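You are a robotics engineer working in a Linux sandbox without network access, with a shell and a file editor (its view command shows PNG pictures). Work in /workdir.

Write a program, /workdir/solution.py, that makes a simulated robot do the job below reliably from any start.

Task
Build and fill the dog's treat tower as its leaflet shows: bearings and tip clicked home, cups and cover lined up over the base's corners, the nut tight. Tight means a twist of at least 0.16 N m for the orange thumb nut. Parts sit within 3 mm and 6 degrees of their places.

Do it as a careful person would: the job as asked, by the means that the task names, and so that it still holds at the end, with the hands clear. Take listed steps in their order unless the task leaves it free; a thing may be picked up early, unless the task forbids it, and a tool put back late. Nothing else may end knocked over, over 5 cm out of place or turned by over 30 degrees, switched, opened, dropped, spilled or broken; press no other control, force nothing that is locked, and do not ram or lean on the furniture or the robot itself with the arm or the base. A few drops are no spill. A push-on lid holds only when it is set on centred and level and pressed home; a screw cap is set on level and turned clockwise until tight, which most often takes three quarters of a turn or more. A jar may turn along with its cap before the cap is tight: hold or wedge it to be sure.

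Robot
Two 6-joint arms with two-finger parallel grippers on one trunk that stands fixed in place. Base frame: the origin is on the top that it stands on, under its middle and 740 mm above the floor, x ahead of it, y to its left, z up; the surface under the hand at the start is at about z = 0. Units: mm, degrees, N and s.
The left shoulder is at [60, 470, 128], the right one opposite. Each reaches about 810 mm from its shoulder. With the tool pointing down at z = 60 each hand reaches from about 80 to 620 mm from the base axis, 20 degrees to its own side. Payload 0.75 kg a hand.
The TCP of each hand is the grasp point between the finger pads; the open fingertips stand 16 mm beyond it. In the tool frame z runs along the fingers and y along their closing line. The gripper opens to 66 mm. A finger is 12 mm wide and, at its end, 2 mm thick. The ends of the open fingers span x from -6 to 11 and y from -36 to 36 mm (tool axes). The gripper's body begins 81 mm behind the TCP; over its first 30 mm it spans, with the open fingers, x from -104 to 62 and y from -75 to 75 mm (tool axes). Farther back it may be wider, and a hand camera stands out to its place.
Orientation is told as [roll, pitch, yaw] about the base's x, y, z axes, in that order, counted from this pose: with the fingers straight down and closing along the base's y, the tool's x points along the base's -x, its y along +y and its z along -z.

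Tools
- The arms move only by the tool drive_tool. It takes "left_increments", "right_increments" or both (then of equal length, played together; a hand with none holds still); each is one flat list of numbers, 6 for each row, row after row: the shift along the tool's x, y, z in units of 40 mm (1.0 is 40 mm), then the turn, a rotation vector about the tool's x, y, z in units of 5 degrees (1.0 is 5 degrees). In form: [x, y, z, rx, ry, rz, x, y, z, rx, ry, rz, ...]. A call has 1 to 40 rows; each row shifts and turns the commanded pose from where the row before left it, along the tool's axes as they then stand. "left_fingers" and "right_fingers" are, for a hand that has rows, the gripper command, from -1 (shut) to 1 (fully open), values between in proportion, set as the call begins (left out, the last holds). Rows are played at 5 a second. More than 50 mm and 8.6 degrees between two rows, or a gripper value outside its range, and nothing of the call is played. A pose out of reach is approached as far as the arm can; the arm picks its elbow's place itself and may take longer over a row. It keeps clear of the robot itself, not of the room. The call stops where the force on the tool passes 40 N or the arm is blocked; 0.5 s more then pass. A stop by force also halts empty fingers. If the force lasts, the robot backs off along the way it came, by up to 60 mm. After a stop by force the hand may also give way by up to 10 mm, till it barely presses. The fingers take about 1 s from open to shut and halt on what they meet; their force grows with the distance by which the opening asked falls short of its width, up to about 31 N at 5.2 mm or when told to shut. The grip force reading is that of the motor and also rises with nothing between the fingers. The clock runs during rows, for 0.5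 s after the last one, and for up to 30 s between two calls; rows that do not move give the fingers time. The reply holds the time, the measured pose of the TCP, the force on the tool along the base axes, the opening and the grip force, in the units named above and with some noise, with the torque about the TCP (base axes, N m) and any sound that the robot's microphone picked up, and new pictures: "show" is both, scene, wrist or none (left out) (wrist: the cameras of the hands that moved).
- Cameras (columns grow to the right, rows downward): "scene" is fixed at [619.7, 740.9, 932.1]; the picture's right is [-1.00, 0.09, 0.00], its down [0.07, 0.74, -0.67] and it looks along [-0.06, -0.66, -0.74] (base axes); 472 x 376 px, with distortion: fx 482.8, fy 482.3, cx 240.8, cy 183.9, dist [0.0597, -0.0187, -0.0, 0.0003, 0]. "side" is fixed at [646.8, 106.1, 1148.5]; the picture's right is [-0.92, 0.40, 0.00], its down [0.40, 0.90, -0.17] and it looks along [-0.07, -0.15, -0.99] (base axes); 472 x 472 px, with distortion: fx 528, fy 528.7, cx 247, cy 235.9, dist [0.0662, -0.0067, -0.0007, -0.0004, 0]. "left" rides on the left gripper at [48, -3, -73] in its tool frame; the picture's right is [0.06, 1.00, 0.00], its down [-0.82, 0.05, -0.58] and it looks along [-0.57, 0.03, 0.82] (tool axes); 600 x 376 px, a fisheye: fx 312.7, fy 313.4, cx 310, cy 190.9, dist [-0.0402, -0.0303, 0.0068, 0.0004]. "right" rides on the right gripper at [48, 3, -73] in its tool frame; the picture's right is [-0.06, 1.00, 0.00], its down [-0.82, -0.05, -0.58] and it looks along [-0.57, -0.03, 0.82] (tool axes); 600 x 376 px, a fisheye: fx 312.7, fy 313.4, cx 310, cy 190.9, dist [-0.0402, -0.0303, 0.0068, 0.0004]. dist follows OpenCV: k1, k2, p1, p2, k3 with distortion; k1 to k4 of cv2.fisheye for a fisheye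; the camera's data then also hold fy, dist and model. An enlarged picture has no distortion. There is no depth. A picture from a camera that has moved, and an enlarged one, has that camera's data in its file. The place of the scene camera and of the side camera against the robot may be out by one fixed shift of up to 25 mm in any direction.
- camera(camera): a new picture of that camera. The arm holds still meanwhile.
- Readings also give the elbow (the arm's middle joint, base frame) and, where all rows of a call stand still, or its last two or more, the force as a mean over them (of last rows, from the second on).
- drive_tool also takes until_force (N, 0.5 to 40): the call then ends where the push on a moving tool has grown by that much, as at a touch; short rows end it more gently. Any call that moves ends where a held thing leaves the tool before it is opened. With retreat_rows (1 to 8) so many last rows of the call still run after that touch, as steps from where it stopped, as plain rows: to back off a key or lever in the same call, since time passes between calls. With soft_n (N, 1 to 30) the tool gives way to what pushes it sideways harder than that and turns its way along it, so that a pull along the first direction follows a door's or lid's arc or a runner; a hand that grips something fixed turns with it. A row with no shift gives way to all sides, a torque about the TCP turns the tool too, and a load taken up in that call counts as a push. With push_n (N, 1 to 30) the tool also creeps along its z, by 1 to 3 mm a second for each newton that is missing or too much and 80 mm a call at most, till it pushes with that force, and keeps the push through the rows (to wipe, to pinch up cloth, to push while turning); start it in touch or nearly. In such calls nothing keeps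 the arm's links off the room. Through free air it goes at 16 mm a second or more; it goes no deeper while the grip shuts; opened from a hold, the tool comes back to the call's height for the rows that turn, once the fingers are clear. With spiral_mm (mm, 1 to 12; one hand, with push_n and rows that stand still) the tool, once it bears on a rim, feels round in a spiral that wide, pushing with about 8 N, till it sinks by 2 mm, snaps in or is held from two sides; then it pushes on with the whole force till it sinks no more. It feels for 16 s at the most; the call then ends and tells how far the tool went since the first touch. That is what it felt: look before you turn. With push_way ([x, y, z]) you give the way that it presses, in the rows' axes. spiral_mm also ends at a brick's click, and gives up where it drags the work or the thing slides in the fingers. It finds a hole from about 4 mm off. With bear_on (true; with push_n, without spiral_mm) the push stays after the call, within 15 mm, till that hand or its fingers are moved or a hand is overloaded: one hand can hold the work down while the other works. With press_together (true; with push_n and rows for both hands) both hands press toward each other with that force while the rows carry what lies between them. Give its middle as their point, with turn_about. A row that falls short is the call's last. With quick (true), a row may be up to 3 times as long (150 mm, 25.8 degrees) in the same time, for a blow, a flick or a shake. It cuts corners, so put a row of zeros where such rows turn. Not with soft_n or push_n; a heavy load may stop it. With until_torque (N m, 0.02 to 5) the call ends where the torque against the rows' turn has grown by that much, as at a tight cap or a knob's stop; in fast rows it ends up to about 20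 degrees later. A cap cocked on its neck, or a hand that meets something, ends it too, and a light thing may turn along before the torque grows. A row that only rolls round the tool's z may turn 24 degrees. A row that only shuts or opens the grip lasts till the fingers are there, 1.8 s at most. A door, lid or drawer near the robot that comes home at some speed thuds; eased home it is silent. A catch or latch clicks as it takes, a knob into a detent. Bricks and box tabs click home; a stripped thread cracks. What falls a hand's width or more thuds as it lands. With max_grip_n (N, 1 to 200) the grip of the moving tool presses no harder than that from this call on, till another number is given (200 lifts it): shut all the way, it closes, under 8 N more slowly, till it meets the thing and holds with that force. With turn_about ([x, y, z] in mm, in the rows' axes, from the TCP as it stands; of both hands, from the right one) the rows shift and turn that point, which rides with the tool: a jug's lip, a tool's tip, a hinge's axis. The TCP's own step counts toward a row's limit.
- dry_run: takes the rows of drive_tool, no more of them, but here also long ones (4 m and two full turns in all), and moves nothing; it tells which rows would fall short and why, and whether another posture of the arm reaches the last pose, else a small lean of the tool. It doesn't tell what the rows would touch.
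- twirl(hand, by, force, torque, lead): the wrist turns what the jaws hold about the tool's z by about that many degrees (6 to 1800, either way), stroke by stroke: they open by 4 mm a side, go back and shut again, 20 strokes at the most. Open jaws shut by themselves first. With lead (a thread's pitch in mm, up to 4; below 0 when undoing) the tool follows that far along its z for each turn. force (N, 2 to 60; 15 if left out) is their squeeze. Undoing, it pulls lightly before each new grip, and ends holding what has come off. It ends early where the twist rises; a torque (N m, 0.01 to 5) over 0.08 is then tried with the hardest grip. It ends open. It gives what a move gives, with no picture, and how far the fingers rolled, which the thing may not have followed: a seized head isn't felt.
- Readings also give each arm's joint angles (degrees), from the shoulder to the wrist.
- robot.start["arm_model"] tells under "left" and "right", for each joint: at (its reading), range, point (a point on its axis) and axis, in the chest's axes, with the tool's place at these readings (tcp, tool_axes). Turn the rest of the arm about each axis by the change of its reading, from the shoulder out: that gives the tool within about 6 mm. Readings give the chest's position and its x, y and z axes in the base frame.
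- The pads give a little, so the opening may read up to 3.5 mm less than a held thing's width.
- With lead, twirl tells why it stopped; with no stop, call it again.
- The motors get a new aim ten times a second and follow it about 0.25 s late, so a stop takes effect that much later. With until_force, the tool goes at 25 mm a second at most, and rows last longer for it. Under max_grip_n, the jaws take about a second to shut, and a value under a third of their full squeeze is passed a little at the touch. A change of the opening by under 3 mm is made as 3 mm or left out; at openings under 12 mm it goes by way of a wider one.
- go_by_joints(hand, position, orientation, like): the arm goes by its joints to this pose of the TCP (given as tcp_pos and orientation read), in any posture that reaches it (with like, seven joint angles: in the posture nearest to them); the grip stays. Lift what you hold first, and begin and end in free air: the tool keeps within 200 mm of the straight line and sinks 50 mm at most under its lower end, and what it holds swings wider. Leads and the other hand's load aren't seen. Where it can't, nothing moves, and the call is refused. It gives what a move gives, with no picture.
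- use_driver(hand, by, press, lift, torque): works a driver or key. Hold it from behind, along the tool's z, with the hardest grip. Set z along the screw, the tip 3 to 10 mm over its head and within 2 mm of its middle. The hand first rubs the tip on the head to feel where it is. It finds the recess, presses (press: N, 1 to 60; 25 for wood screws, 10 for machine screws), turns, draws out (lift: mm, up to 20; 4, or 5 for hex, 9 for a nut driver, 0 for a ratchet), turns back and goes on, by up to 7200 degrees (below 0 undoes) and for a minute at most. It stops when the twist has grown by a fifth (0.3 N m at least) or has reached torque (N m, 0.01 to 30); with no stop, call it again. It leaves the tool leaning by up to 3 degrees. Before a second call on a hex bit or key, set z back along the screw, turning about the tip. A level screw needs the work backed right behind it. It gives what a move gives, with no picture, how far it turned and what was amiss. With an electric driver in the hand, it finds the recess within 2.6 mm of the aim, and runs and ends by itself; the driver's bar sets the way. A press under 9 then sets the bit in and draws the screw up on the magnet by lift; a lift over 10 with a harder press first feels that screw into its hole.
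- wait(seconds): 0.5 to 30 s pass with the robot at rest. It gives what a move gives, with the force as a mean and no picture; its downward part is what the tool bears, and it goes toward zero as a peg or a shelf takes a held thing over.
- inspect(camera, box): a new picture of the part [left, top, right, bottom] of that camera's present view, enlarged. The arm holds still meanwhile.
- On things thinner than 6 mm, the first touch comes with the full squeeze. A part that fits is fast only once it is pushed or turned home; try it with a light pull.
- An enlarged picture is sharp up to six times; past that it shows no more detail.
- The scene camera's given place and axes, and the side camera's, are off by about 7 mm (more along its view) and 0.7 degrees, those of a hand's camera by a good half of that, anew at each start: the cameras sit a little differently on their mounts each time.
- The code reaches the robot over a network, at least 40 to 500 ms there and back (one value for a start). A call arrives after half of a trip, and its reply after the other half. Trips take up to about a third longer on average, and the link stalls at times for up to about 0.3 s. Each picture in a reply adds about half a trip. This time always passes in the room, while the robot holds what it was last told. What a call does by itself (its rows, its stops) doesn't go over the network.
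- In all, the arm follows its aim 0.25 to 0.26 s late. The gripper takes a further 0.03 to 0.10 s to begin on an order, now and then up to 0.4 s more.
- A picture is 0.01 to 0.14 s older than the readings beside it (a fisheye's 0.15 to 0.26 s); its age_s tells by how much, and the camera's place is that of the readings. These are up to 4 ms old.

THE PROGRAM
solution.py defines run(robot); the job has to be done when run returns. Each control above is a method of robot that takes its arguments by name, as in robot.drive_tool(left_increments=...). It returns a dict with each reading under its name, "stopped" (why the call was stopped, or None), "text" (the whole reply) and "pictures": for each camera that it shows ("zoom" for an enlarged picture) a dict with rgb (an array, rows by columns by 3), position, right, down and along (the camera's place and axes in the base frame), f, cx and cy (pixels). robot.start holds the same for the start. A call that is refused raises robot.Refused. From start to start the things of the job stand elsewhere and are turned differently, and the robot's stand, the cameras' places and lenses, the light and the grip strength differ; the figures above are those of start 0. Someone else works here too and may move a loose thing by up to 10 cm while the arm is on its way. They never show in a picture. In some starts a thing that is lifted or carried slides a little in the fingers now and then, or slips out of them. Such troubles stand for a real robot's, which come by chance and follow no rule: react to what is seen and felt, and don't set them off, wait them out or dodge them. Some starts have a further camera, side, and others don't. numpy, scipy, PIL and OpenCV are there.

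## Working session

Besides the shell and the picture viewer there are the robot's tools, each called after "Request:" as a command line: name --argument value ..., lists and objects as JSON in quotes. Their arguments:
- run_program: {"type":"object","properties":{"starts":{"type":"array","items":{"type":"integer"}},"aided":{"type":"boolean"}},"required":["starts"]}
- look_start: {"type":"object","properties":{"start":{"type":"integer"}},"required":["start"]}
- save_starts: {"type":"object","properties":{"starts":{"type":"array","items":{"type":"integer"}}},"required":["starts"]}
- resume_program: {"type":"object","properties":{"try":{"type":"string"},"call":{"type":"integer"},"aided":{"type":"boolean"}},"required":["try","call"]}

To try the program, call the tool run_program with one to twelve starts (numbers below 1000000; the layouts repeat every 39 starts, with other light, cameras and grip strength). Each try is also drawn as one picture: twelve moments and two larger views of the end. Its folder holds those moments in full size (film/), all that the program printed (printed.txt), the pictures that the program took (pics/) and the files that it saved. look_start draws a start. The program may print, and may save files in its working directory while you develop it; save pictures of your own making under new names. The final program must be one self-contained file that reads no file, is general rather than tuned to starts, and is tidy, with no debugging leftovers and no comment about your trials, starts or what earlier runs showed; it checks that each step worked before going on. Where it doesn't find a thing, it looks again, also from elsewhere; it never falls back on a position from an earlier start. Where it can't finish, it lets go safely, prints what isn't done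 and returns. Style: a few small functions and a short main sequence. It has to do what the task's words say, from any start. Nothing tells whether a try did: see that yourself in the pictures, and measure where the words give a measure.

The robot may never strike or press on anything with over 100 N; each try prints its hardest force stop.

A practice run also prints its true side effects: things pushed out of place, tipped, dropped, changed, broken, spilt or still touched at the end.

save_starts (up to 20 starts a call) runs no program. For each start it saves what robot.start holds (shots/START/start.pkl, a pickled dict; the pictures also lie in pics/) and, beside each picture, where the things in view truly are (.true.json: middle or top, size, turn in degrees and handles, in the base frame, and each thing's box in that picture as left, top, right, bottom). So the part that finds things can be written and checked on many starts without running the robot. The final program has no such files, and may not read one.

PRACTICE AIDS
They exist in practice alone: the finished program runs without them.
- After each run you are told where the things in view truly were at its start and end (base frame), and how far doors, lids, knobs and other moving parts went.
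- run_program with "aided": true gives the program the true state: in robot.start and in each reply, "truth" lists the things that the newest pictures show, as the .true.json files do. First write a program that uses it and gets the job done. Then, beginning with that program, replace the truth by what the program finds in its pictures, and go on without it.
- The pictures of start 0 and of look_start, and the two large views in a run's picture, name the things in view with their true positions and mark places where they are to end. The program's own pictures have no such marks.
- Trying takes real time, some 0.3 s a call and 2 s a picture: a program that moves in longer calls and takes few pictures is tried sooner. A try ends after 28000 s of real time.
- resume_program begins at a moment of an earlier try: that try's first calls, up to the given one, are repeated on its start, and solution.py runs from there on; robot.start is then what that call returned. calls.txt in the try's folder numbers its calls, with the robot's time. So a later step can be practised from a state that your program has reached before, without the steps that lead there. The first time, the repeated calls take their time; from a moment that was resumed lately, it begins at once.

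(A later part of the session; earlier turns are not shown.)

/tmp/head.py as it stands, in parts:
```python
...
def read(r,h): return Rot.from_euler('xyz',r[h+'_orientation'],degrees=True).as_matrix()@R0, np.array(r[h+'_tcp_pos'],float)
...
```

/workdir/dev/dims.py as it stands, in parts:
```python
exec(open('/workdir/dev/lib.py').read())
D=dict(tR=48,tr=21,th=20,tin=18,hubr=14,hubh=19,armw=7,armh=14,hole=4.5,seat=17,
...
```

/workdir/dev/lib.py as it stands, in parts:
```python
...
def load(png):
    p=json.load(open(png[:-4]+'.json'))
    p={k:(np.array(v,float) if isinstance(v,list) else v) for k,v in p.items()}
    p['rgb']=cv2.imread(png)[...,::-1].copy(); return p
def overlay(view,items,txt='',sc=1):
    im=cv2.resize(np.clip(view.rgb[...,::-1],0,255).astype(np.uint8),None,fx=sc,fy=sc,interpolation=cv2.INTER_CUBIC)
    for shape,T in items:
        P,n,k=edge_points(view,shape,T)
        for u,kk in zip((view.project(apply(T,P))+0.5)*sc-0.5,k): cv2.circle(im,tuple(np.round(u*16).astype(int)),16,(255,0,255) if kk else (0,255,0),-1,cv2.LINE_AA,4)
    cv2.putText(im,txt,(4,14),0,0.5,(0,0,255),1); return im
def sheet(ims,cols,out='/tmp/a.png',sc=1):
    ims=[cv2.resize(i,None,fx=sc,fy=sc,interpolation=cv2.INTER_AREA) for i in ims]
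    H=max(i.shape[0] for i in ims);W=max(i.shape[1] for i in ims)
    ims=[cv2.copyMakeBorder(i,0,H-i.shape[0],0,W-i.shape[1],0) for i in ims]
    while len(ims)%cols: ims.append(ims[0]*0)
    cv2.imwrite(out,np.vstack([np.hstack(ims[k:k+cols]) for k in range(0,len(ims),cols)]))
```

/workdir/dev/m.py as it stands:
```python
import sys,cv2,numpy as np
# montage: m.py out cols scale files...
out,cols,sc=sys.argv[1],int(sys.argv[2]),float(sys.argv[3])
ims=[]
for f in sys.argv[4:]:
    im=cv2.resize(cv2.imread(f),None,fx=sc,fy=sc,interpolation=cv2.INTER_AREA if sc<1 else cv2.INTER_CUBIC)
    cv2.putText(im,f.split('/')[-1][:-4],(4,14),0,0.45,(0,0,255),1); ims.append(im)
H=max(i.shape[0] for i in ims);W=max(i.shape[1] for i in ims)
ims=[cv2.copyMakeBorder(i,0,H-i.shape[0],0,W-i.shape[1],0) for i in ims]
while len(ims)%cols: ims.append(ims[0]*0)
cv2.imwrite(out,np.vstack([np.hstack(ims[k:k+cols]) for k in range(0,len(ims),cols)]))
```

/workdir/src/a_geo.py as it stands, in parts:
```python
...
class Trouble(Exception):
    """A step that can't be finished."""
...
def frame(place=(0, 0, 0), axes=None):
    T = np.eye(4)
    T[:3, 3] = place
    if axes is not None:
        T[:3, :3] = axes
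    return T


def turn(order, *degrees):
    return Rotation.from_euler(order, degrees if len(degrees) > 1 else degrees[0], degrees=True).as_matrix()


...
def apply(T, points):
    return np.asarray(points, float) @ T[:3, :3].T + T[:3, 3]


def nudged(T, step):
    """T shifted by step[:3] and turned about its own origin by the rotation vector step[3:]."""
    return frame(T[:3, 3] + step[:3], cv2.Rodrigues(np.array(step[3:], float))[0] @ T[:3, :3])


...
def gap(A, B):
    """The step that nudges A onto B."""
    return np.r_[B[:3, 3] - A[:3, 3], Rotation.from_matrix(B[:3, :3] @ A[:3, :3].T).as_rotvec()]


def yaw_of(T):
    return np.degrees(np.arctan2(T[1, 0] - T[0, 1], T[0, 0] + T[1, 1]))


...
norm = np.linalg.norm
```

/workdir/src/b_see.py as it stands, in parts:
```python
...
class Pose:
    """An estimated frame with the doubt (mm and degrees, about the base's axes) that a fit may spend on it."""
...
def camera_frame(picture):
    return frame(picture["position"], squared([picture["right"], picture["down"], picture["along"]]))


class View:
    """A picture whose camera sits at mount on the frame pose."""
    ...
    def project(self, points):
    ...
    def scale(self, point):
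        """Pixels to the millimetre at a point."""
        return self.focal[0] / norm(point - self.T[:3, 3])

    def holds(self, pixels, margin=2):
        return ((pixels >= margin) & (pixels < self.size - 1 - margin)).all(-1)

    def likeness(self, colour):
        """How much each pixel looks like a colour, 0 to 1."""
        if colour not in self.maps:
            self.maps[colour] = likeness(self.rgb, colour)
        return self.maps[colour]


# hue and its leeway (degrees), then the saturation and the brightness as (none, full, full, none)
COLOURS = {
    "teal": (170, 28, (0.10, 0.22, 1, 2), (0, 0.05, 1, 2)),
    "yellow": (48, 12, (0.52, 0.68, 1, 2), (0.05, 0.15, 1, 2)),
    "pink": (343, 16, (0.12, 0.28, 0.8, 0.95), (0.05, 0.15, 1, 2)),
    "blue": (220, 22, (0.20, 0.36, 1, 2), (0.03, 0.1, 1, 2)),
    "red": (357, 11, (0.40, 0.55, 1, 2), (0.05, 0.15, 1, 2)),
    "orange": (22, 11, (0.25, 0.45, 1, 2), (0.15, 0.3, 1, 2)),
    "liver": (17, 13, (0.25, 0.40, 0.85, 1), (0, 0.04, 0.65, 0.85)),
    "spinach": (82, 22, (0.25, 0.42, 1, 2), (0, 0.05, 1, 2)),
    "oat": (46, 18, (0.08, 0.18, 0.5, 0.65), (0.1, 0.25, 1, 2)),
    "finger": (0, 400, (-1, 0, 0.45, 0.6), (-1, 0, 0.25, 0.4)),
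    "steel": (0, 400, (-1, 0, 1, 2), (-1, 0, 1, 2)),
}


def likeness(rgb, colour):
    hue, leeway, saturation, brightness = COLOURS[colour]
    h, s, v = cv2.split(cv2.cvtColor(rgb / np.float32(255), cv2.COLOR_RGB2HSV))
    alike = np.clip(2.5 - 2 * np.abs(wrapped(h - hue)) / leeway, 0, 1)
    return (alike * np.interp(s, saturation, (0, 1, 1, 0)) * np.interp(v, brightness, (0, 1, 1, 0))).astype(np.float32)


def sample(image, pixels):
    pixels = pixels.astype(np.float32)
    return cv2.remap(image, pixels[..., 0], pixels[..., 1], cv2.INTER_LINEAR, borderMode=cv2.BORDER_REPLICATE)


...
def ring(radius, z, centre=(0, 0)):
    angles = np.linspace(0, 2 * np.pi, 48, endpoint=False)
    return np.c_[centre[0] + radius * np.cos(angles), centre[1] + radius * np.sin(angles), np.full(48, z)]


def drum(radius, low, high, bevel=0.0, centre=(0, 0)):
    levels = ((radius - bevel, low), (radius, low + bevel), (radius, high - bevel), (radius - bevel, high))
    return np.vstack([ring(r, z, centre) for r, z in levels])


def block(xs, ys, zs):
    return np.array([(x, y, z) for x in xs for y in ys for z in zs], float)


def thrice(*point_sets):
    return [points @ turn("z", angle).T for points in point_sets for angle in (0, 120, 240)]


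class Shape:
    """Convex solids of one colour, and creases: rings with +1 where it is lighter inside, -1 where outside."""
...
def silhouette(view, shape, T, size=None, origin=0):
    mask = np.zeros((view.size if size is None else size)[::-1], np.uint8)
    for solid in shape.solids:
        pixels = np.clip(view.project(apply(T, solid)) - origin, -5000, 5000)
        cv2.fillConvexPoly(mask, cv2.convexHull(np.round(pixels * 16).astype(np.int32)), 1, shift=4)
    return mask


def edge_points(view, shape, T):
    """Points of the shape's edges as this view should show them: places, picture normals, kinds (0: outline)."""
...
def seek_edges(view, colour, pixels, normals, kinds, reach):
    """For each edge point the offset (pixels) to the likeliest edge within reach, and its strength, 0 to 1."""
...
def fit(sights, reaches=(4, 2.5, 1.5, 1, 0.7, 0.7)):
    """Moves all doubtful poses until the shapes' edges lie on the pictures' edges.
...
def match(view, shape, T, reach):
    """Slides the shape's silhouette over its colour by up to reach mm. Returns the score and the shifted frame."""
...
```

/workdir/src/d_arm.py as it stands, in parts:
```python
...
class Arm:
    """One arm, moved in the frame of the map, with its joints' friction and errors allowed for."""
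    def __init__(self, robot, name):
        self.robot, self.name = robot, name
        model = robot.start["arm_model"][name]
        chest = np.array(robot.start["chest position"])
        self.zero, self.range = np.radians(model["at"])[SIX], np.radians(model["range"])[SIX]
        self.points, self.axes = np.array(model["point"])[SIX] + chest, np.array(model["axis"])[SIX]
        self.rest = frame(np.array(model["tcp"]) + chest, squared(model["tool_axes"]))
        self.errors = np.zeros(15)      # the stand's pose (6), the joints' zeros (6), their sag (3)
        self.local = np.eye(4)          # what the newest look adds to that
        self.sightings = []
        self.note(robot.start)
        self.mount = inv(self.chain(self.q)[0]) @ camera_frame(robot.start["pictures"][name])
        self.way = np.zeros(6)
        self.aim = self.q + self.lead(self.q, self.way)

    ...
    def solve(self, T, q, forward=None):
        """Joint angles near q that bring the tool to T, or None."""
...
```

```bash
cd /workdir && cat > dev/fing.py <<'E'
exec(open('/workdir/dev/lib.py').read())
F=dict(x0=-5.,x1=5.,a=0.2,b=0.35,t=1.5,c=0.2,z=16.,dy=0.)
L=32
def finger(F,w):
    d=type('D',(),F); sol=[]
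    for s in (-1,1):
        sol.append(np.vstack([block((d.x0,d.x1),(s*(w/2+d.dy),s*(w/2+d.dy+d.t)),(d.z,)),block((d.x0-d.a*L,d.x1+d.b*L),(s*(w/2+d.dy),s*(w/2+d.dy+d.t+d.c*L)),(d.z-L,))]))
    return Shape('finger',sol,hidden=lambda p:p[:,2]<d.z-L+2)
class Rb: pass
sights=[];O=Pose(np.eye(4))
for s in range(39):
    rb=Rb(); rb.start=pickle.load(open(f'shots/{s}/start.pkl','rb'))
    for name in ('left','right'):
        A=Arm(rb,name); v=View(rb.start['pictures'][name],Pose(A.mount,(3,3,3,.3,.3,.3)))
        sights.append([v,66,O,A.mount,(s,name)])
def bundle(sights,free,reaches):
  for reach in reaches:
    poses=list({id(p):p for v,w,b,*_ in sights for p in (v.pose,b) if any(p.doubt)}.values()); idx={id(p):i for i,p in enumerate(poses)}
    N=6*len(poses)+len(free); H=np.zeros((N,N)); g=np.zeros(N)
    for v,w,b,T0,*_ in sights:
        S=finger(F,w); V=np.vstack(S.solids); P,nn,kk=edge_points(v,S,b.T)
        if len(P)<3: continue
        sc=v.scale(apply(b.T,S.middle)); span=max(2.5,reach*sc); u=v.project(apply(b.T,P)); off,st=seek_edges(v,'finger',u,nn,kk,span)
        J=np.zeros((len(P),N)); f=lambda Q:((v.project(apply(b.T,Q))-u)*nn).sum(-1)
        for p in (v.pose,):
            T=p.T
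            for k in range(6):
                p.T=nudged(T,1e-3*(1 if k<3 else 0.01)*np.eye(6)[k]); J[:,6*idx[id(p)]+k]=f(P)/1e-3
            p.T=T
        # barycentric along nearest vertex pair
        I,Jx=np.triu_indices(len(V),1); D=V[Jx]-V[I]; t=np.clip(((P[:,None]-V[I])*D).sum(-1)/(D*D).sum(-1),0,1); e=norm(V[I]+t[...,None]*D-P[:,None],axis=-1).argmin(1); t=t[np.arange(len(P)),e][:,None]
        for j,k in enumerate(free):
            dV=np.vstack(finger({**F,k:F[k]+0.001},w).solids)-V; J[:,6*len(poses)+j]=f(P+dV[I[e]]*(1-t)+dV[Jx[e]]*t)/0.001
        wt=st/(0.7)**2/(1+(off/(span/3))**2)**2*min(1,40/len(P))
        H+=J.T*wt@J; g+=J.T*wt@off
        i=6*idx[id(v.pose)]; e=gap(v.pose.T,T0)*[1,1,1,100,100,100]; pr=1/(np.array(v.pose.doubt)*[1,1,1,1.75,1.75,1.75])**2; H[i:i+6,i:i+6]+=np.diag(pr); g[i:i+6]+=pr*e
    x=np.linalg.solve(H+np.eye(N)*0.01,g)
    for p in poses: p.T=nudged(p.T,x[6*idx[id(p)]:][:6]*[1,1,1,.01,.01,.01])
    for j,k in enumerate(free): F[k]+=x[6*len(poses)+j]
    print(reach,{k:round(float(v),3) for k,v in F.items()})
bundle(sights,[],(8,6,5,4,3,2))
q=[fit([(v,finger(F,66),O)],(1,))[0] for v,*_ in sights]; print(np.round(q,1))
good=[s for s,k in zip(sights,q) if k>0.5]
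bundle(good,['x0','x1','a','b','c'],(2,2,1.5,1.5,1,1,.7,.7,.5,.5))
E=np.array([gap(T0,v.pose.T) for v,w,b,T0,_ in good]); print(E.mean(0),E.std(0)*[1,1,1,57,57,57])
sheet([overlay(v,[(finger(F,66),np.eye(4))],str(t),1.5) for v,w,b,T0,t in good[:4]],2)
E
python3 dev/fing.py
```

```text
8 {'x0': -5.0, 'x1': 5.0, 'a': 0.2, 'b': 0.35, 't': 1.5, 'c': 0.2, 'z': 16.0, 'dy': 0.0}
6 {'x0': -5.0, 'x1': 5.0, 'a': 0.2, 'b': 0.35, 't': 1.5, 'c': 0.2, 'z': 16.0, 'dy': 0.0}
5 {'x0': -5.0, 'x1': 5.0, 'a': 0.2, 'b': 0.35, 't': 1.5, 'c': 0.2, 'z': 16.0, 'dy': 0.0}
4 {'x0': -5.0, 'x1': 5.0, 'a': 0.2, 'b': 0.35, 't': 1.5, 'c': 0.2, 'z': 16.0, 'dy': 0.0}
3 {'x0': -5.0, 'x1': 5.0, 'a': 0.2, 'b': 0.35, 't': 1.5, 'c': 0.2, 'z': 16.0, 'dy': 0.0}
2 {'x0': -5.0, 'x1': 5.0, 'a': 0.2, 'b': 0.35, 't': 1.5, 'c': 0.2, 'z': 16.0, 'dy': 0.0}
[0.7 0.7 0.7 0.7 0.6 0.7 0.7 0.7 0.7 0.8 0.7 0.7 0.7 0.6 0.6 0.7 0.6 0.7 0.6 0.7 0.7 0.7 0.7 0.6 0.5 0.6 0.7 0.7 0.7 0.7 0.6 0.7 0.7 0.7 0.7 0.7 0.7 0.7 0.3 0.7 0.6 0.7
 0.7 0.7 0.7 0.6 0.7 0.7 0.7 0.7 0.6 0.7 0.7 0.7 0.7 0.7 0.6 0.8 0.7 0.7 0.6 0.8 0.6 0.6 0.7 0.7 0.7 0.7 0.7 0.7 0.7 0.4 0.7 0.7 0.7 0.8 0.7 0.6]
2 {'x0': -1.368, 'x1': 8.248, 'a': 0.181, 'b': 0.255, 't': 1.5, 'c': 0.286, 'z': 16.0, 'dy': 0.0}
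2 {'x0': -1.236, 'x1': 8.457, 'a': 0.175, 'b': 0.235, 't': 1.5, 'c': 0.324, 'z': 16.0, 'dy': 0.0}
1.5 {'x0': -1.25, 'x1': 8.471, 'a': 0.173, 'b': 0.23, 't': 1.5, 'c': 0.34, 'z': 16.0, 'dy': 0.0}
1.5 {'x0': -1.258, 'x1': 8.477, 'a': 0.172, 'b': 0.228, 't': 1.5, 'c': 0.342, 'z': 16.0, 'dy': 0.0}
1 {'x0': -1.257, 'x1': 8.478, 'a': 0.172, 'b': 0.227, 't': 1.5, 'c': 0.348, 'z': 16.0, 'dy': 0.0}
1 {'x0': -1.255, 'x1': 8.481, 'a': 0.172, 'b': 0.226, 't': 1.5, 'c': 0.351, 'z': 16.0, 'dy': 0.0}
0.7 {'x0': -1.254, 'x1': 8.483, 'a': 0.172, 'b': 0.224, 't': 1.5, 'c': 0.358, 'z': 16.0, 'dy': 0.0}
0.7 {'x0': -1.252, 'x1': 8.487, 'a': 0.172, 'b': 0.223, 't': 1.5, 'c': 0.361, 'z': 16.0, 'dy': 0.0}
0.5 {'x0': -1.25, 'x1': 8.486, 'a': 0.172, 'b': 0.222, 't': 1.5, 'c': 0.364, 'z': 16.0, 'dy': 0.0}
0.5 {'x0': -1.25, 'x1': 8.486, 'a': 0.172, 'b': 0.221, 't': 1.5, 'c': 0.367, 'z': 16.0, 'dy': 0.0}
[-0.    0.26 -0.22 -0.   -0.    0.  ] [3.44 2.35 4.48 0.21 0.13 0.2 ]
```

View /tmp/a.png

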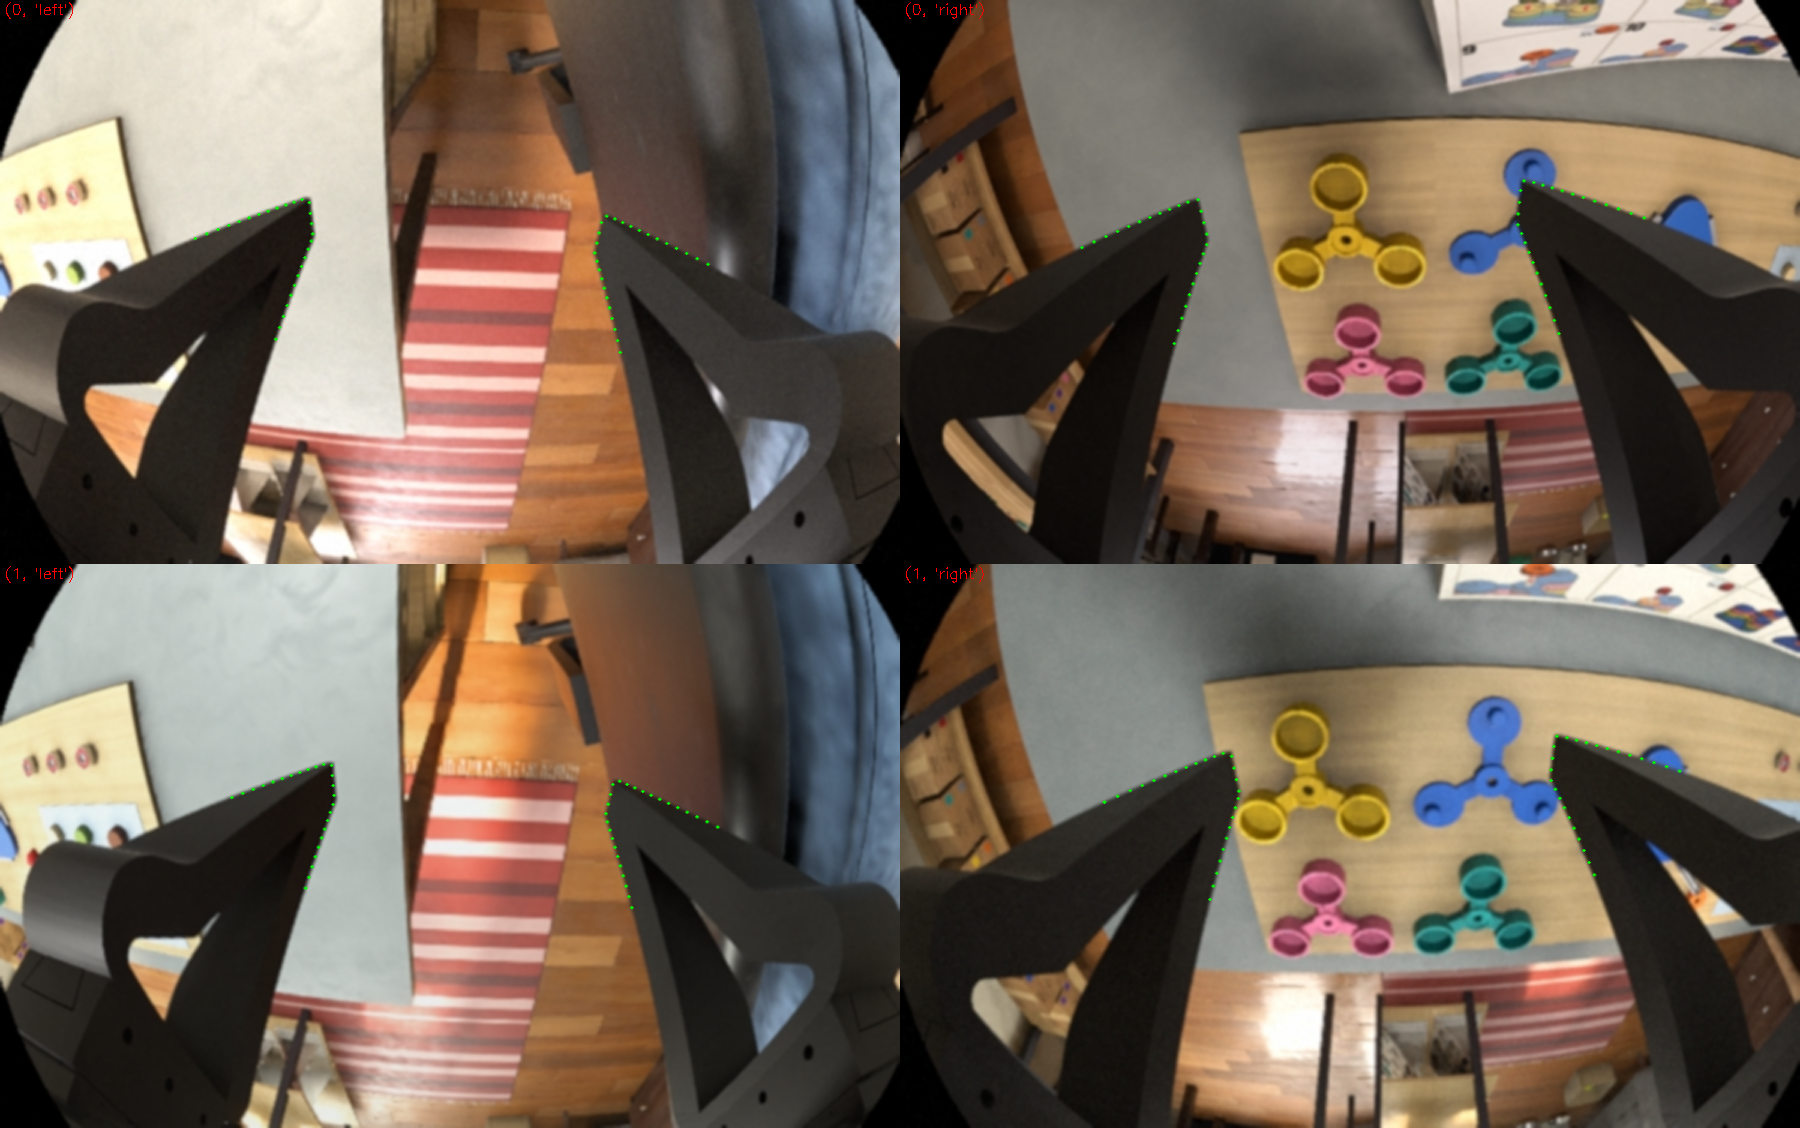

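```bash
cd /workdir
python3 dev/m.py /tmp/a.png 7 0.58 $(for s in $(seq 0 38); do echo shots/$s/pics/000_scene.png; done) 2>&1 | tail -1; ls shots/0 shots/0/pics
```

```text
shots/0:
pics
start.pkl

shots/0/pics:
000_left.json
000_left.png
000_left.true.json
000_right.json
000_right.png
000_right.true.json
000_scene.json
000_scene.png
000_scene.true.json
000_side.json
000_side.png
000_side.true.json
```

View /tmp/a.png

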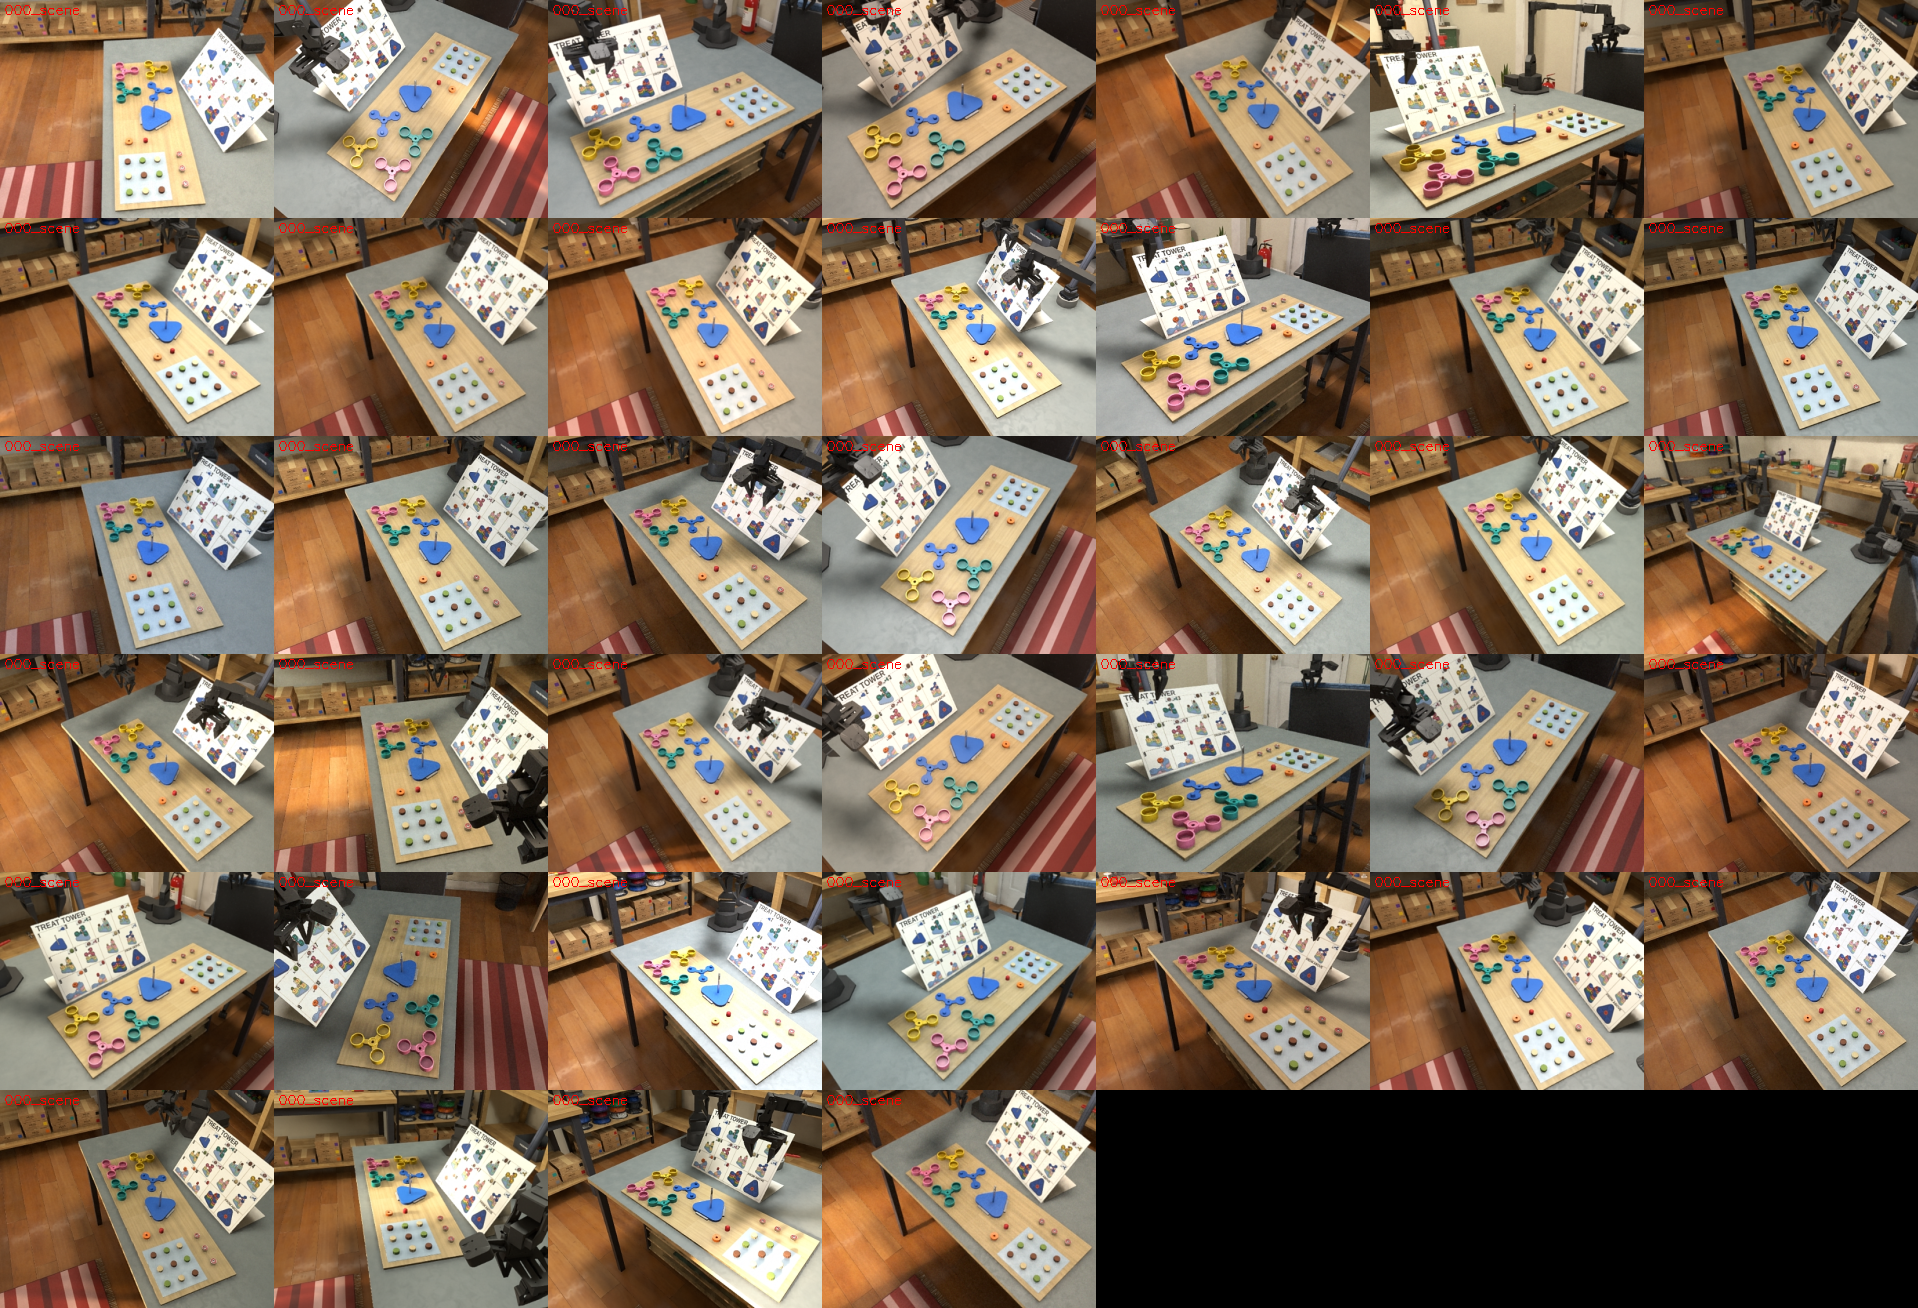

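```bash
cd /workdir && cat > src/c_parts.py <<'E'


# ---------------------------------------------------------------- the parts, each from the middle of its foot

BOARD = 9.0                 # the board's top
CUP = 48.0                  # from the rod to a cup's middle
KNOB = 55.0                 # from the rod to a knob of the cover
ROD = 112.0                 # from the base's foot to the rod's end
BASE_TOP, TIER_PITCH, SEAT, FLOOR = 12.0, 21.0, 14.0, 2.0


def tier_shape(colour):
    solids = thrice(drum(20.95, 0, 20, 0.5, (-CUP, 0)), block((-30, -10), (-8, 8), (0, 11.7))) + [drum(14.2, 0, 17.6, 0.5)]
    return Shape(colour, solids, [(rim, -1) for rim in thrice(ring(17.8, 20, (-CUP, 0)))])


SHAPES = {
    "base": Shape("blue", [np.vstack(thrice(drum(25.85, 0, BASE_TOP, 0.8, (-47.65, 0))))],
                  hidden=lambda points: (points[:, 2] < 3) & (norm(points[:, :2], axis=1) < 64)),
    "rod": Shape("steel", [np.vstack([ring(3.95, 72), ring(3.95, ROD - 1), ring(3, ROD)])],
                 hidden=lambda points: points[:, 2] < 73),
    "cover": Shape("blue", thrice(drum(20.9, 0, 5.2, 0.5, (-CUP, 0)), drum(6.8, 2, 16.3, 1.5, (-KNOB, 0)),
                                  block((-30, -10), (-8.2, 8.2), (0, 4.6))) + [drum(14.2, 0, 10.5, 0.5)]),
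    "bearing": Shape("red", [ring(9.43, 7)]),
    "nut": Shape("orange", [np.vstack([ring(14.9, 3.3), ring(14.9, 12.1), ring(14.57, 13.1)])],
                 [(ring(4, 13.1), -1), (ring(14.57, 13.1), 1)]),
    "tip": Shape("red", [np.vstack([drum(8.93, 0, 14.4, 0.3), ring(5.3, 18.7)])]),
    **{colour: tier_shape(colour) for colour in ("teal", "yellow", "pink")},
    **{colour: Shape(colour, [drum(11.1, 0, 13, 0.8)]) for colour in ("liver", "spinach", "oat")},
}
E
cat >> dev/lib.py <<'E'
def world(s=0):
    o=np.array([-50,-50,0.]) if s%39 in (22,33,36) else np.zeros(3)
    B=[('teal',(613,-170,9)),('pink',(613,-315,9)),('yellow',(467,-315,9)),('cover',(467,-170,9)),('base',(505,-10,9)),('nut',(615,105,9)),('tip',(550,105,9))]+[('bearing',(430,y,15)) for y in (180,240,300)]
    for i,y in enumerate((195,255,315)):
        for j,x in enumerate((515,570,625)): B.append((('oat','spinach','liver')[(i+j)%3],(x,y,10.5)))
    return [(n,frame(o+p)) for n,p in B]
class Rb:
    def __init__(self,s): self.start=pickle.load(open(f'/workdir/shots/{s}/start.pkl','rb'))
E
cat > dev/col.py <<'E'
exec(open('/workdir/dev/lib.py').read())
from collections import defaultdict
st=defaultdict(list)
for s in range(39):
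    rb=Rb(s); W=world(s)
    for cam in ('scene','side'):
        p=rb.start['pictures'][cam]; v=View(p,Pose(camera_frame(p),(25,25,25,1,1,1)))
        sc,T=match(v,SHAPES['teal'],W[0][1],50); v.pose.T=frame(v.pose.T[:3,3]+W[0][1][:3,3]-T[:3,3],v.pose.T[:3,:3])
        q=fit([(v,SHAPES[n],Pose(T)) for n,T in W],(12,8,5,3,2,1))
        if min(q[:5])<0.4: print(s,cam,np.round(q,1))
        o=W[4][1][:3,3]-(505,-10,9)
        for n,T in W+[('wood',frame(o+(620,20,9))),('mat',frame(o+(542,225,0)))]:
            m=silhouette(v,SHAPES.get(n,SHAPES['oat']),T); m=cv2.erode(m,np.ones((3,3)))
            if m.sum()>3:
                px=np.median(v.rgb[m>0],0); h,sa,va=cv2.cvtColor((px/255).astype(np.float32)[None,None],cv2.COLOR_RGB2HSV)[0,0]
                st[n].append((h if h<300 or n=='pink' else h-360,sa,va,s))
for n,a in st.items():
    a=np.array(a); print(n.ljust(8),*[np.percentile(a[:,k],(0,3,50,97,100)) for k in range(3)])
E
python3 dev/col.py
```

```text
0 scene [0.5 0.4 0.4 0.9 1.  0.7 0.9 0.  0.  0.  1.  1.  1.  1.  1.  0.9 1.  1.  1. ]
1 scene [0.5 0.4 0.5 1.  1.  0.7 0.9 0.3 0.2 0.4 0.9 1.  1.  0.9 0.9 1.  0.9 0.9 0.9]
5 side [0.4 0.4 0.4 1.  1.  0.6 1.  0.1 0.1 0.  1.  1.  1.  1.  1.  1.  1.  1.  1. ]
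6 side [0.3 0.6 0.7 0.9 0.8 0.7 0.9 0.  0.  0.1 1.  1.  1.  1.  1.  0.9 1.  0.9 1. ]
7 side [0.5 0.5 0.5 1.  0.3 0.3 0.8 0.  0.  0.  0.9 0.9 0.9 0.9 0.9 0.9 0.9 0.9 0.9]
9 scene [0.5 0.4 0.4 1.  1.  0.7 0.9 0.  0.  0.  1.  1.  1.  1.  1.  1.  1.  1.  1. ]
10 side [0.5 0.4 0.3 1.  0.9 0.4 1.  0.  0.  0.  1.  1.  1.  1.  1.  0.9 1.  0.9 1. ]
12 side [0.6 0.2 0.3 1.  1.  0.7 1.  0.3 0.3 0.4 1.  1.  1.  1.  1.  0.9 1.  1.  1. ]
14 scene [0.5 0.4 0.5 1.  1.  0.7 1.  0.  0.  0.  1.  1.  1.  1.  1.  1.  1.  1.  1. ]
15 side [0.5 0.4 0.3 1.  1.  0.7 1.  0.  0.  0.  1.  1.  1.  1.  1.  0.9 1.  1.  1. ]
17 scene [0.5 0.3 0.4 1.  1.  0.7 0.9 0.1 0.1 0.3 1.  1.  1.  1.  1.  1.  0.9 1.  1. ]
18 side [0.4 0.5 0.5 1.  0.9 0.6 1.  0.  0.  0.2 1.  1.  1.  1.  1.  0.9 1.  1.  1. ]
24 side [0.3 0.5 0.2 0.6 0.6 0.3 0.8 0.  0.  0.  0.9 0.9 0.9 0.9 0.9 0.9 0.9 0.9 0.9]
26 scene [0.5 0.4 0.5 1.  1.  0.7 0.9 0.  0.  0.  1.  1.  1.  1.  1.  1.  0.9 1.  1. ]
28 scene [0.5 0.4 0.5 1.  1.  0.8 0.9 0.  0.  0.  1.  1.  1.  1.  1.  1.  0.9 0.9 1. ]
30 scene [0.5 0.4 0.5 1.  1.  0.2 1.  0.  0.  0.  0.4 1.  0.5 0.9 0.5 0.4 0.6 0.4 0.6]
30 side [0.5 0.4 0.3 0.8 0.1 0.1 1.  0.  0.  0.  0.  1.  1.  1.  1.  0.  1.  0.  1. ]
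32 side [0.4 0.5 0.7 1.  1.  0.8 1.  0.3 0.5 0.6 1.  1.  1.  1.  1.  0.9 1.  1.  1. ]
33 side [0.5 0.3 0.4 0.6 0.6 0.1 0.8 0.  0.  0.  0.  1.  1.  1.  1.  0.  1.  0.  1. ]
teal     [124.9  139.67 168.42 179.89 190.12] [0.1  0.12 0.5  0.63 0.64] [0.31 0.34 0.52 0.87 0.93]
pink     [328.02 336.91 347.31 355.31 359.25] [0.17 0.21 0.44 0.52 0.54] [0.56 0.57 0.76 0.95 0.98]
yellow   [39.86 41.39 44.64 48.15 48.78] [0.5  0.53 0.76 0.87 0.89] [0.49 0.52 0.7  0.9  0.98]
cover    [211.32 214.84 218.75 227.71 233.13] [0.2  0.24 0.56 0.68 0.69] [0.55 0.57 0.76 0.95 0.98]
base     [193.81 212.67 218.32 225.98 230.52] [0.13 0.22 0.61 0.71 0.71] [0.61 0.65 0.88 1.   1.  ]
nut      [22.99 23.85 26.56 36.89 51.34] [0.23 0.29 0.58 0.75 0.83] [0.75 0.79 0.94 0.98 0.98]
tip      [-0.36  1.18  4.6   8.53 10.77] [0.6  0.62 0.69 0.75 0.77] [0.49 0.53 0.67 0.83 0.9 ]
bearing  [-10.79  -3.77   8.88  15.74  29.67] [0.15 0.2  0.34 0.49 0.52] [0.46 0.56 0.72 0.91 0.95]
oat      [27.23 36.61 44.91 61.1  87.92] [0.01 0.04 0.27 0.37 0.38] [0.57 0.65 0.89 0.99 1.  ]
spinach  [64.31 68.26 75.95 86.59 95.76] [0.28 0.32 0.45 0.51 0.52] [0.43 0.47 0.64 0.9  0.99]
liver    [ 9.96 14.83 20.98 26.04 34.09] [0.19 0.31 0.46 0.53 0.55] [0.33 0.37 0.53 0.81 0.91]
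wood     [33.39 33.86 38.92 48.34 60.2 ] [0.1  0.23 0.35 0.43 0.44] [0.63 0.69 0.89 1.   1.  ]
mat      [ 38.33  89.62 184.06 206.75 214.03] [0.   0.   0.06 0.18 0.33] [0.59 0.67 0.86 1.   1.  ]
```

```bash
cd /workdir && python3 - <<'E'
import re
s=open('src/b_see.py').read()
old=s[s.index('COLOURS = {'):s.index('def likeness')]
new='''COLOURS = {
    "teal": (168, 28, (0.10, 0.22, 1, 2), (0, 0.05, 1, 2)),
    "yellow": (46, 12, (0.50, 0.66, 1, 2), (0.05, 0.15, 1, 2)),
    "pink": (344, 16, (0.12, 0.28, 0.8, 0.95), (0.05, 0.15, 1, 2)),
    "blue": (220, 22, (0.20, 0.36, 1, 2), (0.03, 0.1, 1, 2)),
    "red": (1, 11, (0.30, 0.48, 1, 2), (0.05, 0.15, 1, 2)),
    "orange": (22, 10, (0.25, 0.45, 1, 2), (0.15, 0.3, 1, 2)),
    "liver": (19, 11, (0.22, 0.36, 0.85, 1), (0, 0.04, 0.7, 0.9)),
    "spinach": (80, 22, (0.20, 0.36, 1, 2), (0, 0.05, 1, 2)),
    "oat": (44, 18, (0.08, 0.18, 0.5, 0.65), (0.1, 0.25, 1, 2)),
    "wood": (41, 11, (0.08, 0.16, 0.55, 0.65), (0.2, 0.3, 1, 2)),
    "finger": (0, 400, (-1, 0, 0.45, 0.6), (-1, 0, 0.25, 0.4)),
    "steel": (0, 400, (-1, 0, 1, 2), (-1, 0, 1, 2)),
}


'''
s=s.replace(old,new); open('src/b_see.py','w').write(s)
E
cat >> src/c_parts.py <<'E'
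LOBED = ("base", "cover", "teal", "yellow", "pink")


def finger_shape(width):
    """The ends of both fingers, in the tool's frame."""
    return Shape("finger", [np.vstack([block((-1.25, 8.5), side * (width / 2 + np.array([0, 1.5])), [16]),
                                       block((-6.75, 15.55), side * (width / 2 + np.array([0, 13.2])), [-16])])
                            for side in (-1, 1)], hidden=lambda points: points[:, 2] < -14)


class Part(Pose):
    def __init__(self, kind, T):
        super().__init__(T)
        self.kind, self.shape = kind, SHAPES[kind]

    @property
    def middle(self):
        return apply(self.T, self.shape.middle)


# ---------------------------------------------------------------- finding them

GRID = np.stack(np.meshgrid(np.arange(200, 850, 2.0), np.arange(-600, 600, 2.0), indexing="ij"), -1)


def plan(view, colour, z):
    """How much each place of the grid, at the height z, looks like a colour."""
    pixels = view.project(np.dstack([GRID, np.full(GRID.shape[:2], z)]))
    return (sample(view.likeness(colour), pixels) * view.holds(pixels)).astype(np.float32)


def find_board(view):
    """The corners of the wooden board that the parts lie on."""
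    wood = cv2.morphologyEx(np.uint8(plan(view, "wood", BOARD) > 0.5), cv2.MORPH_OPEN, np.ones((5, 5)))
    outlines, _ = cv2.findContours(wood, cv2.RETR_EXTERNAL, cv2.CHAIN_APPROX_SIMPLE)
    if not outlines:
        raise Trouble("the board isn't to be seen")
    columns, rows = max(outlines, key=cv2.contourArea)[:, 0].T
    return cv2.boxPoints(cv2.minAreaRect(GRID[rows, columns].astype(np.float32)))


def candidates(view, kind, board):
    """Places on the board where the view may show a part of this kind, as (score, part)."""
    shape = SHAPES[kind]
    alike = plan(view, shape.colour, BOARD + shape.middle[2])
    blobs = cv2.GaussianBlur(alike, (0, 0), shape.radius / 4) - cv2.GaussianBlur(alike, (0, 0), shape.radius / 2)
    peaks = (blobs > 0.02) & (blobs == cv2.dilate(blobs, np.ones((int(shape.radius),) * 2)))
    places = [p for p in GRID[peaks][np.argsort(-blobs[peaks])] if cv2.pointPolygonTest(board, p, True) > 0]
    found = []
    for place in places[:6]:
        trials = [frame((*place, BOARD), turn("z", yaw)) for yaw in (range(-60, 60, 10) if kind in LOBED else [0])]
        score, T = max((match(view, shape, T, shape.radius * 0.7) for T in trials), key=lambda result: result[0])
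        found.append((score, Part(kind, level_with(view, T, BOARD))))
    return found


def level_with(view, T, z):
    """T moved along the line of sight to the height z."""
    sight = T[:3, 3] - view.T[:3, 3]
    return frame(T[:3, 3] + sight * (z - T[2, 3]) / sight[2], T[:3, :3])


def share_out(found, wanted):
    """Takes the best candidates, as many of each kind as are wanted and no two in one place."""
    parts, wanted = [], list(wanted)
    for score, part in sorted(found, key=lambda item: -item[0]):
        apart = all(norm(part.middle - other.middle) > 0.6 * max(part.shape.radius, other.shape.radius, 25) for other in parts)
        if score > 0.2 and part.kind in wanted and apart:
            wanted.remove(part.kind)
            parts.append(part)
            part.score = score
    return parts
E
cat > dev/t_find.py <<'E'
exec(open('/workdir/dev/lib.py').read())
import time
ims=[]
for s in range(39):
    rb=Rb(s); W=world(s); p=rb.start['pictures']['scene']; v=View(p,Pose(camera_frame(p))); t=time.time()
    b=find_board(v); P=share_out([c for k in LOBED for c in candidates(v,k,b)],LOBED)
    W=dict(W); e=np.array([q.T[:3,3]-W[q.kind][:3,3] for q in P])
    print(s,np.sort(b[:,0]).round(),np.sort(b[:,1]).round(),len(P),e.mean(0)[:2].round(),np.abs(e-e.mean(0)).max().round(),[round(q.score,2) for q in P],[int(yaw_of(q.T)) for q in P],round(time.time()-t,1))
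E
python3 dev/t_find.py
```

```text
Traceback (most recent call last):
  File "/workdir/dev/t_find.py", line 1, in <module>
    exec(open('/workdir/dev/lib.py').read())
    ~~~~^^^^^^^^^^^^^^^^^^^^^^^^^^^^^^^^^^^^
  File "<string>", line 2, in <module>
  File "/workdir/src/b_see.py", line 52
    "teal": (168, 28, (0.10, 0.22, 1, 2), (0, 0.05, 1, 2)),
IndentationError: unexpected indent
```

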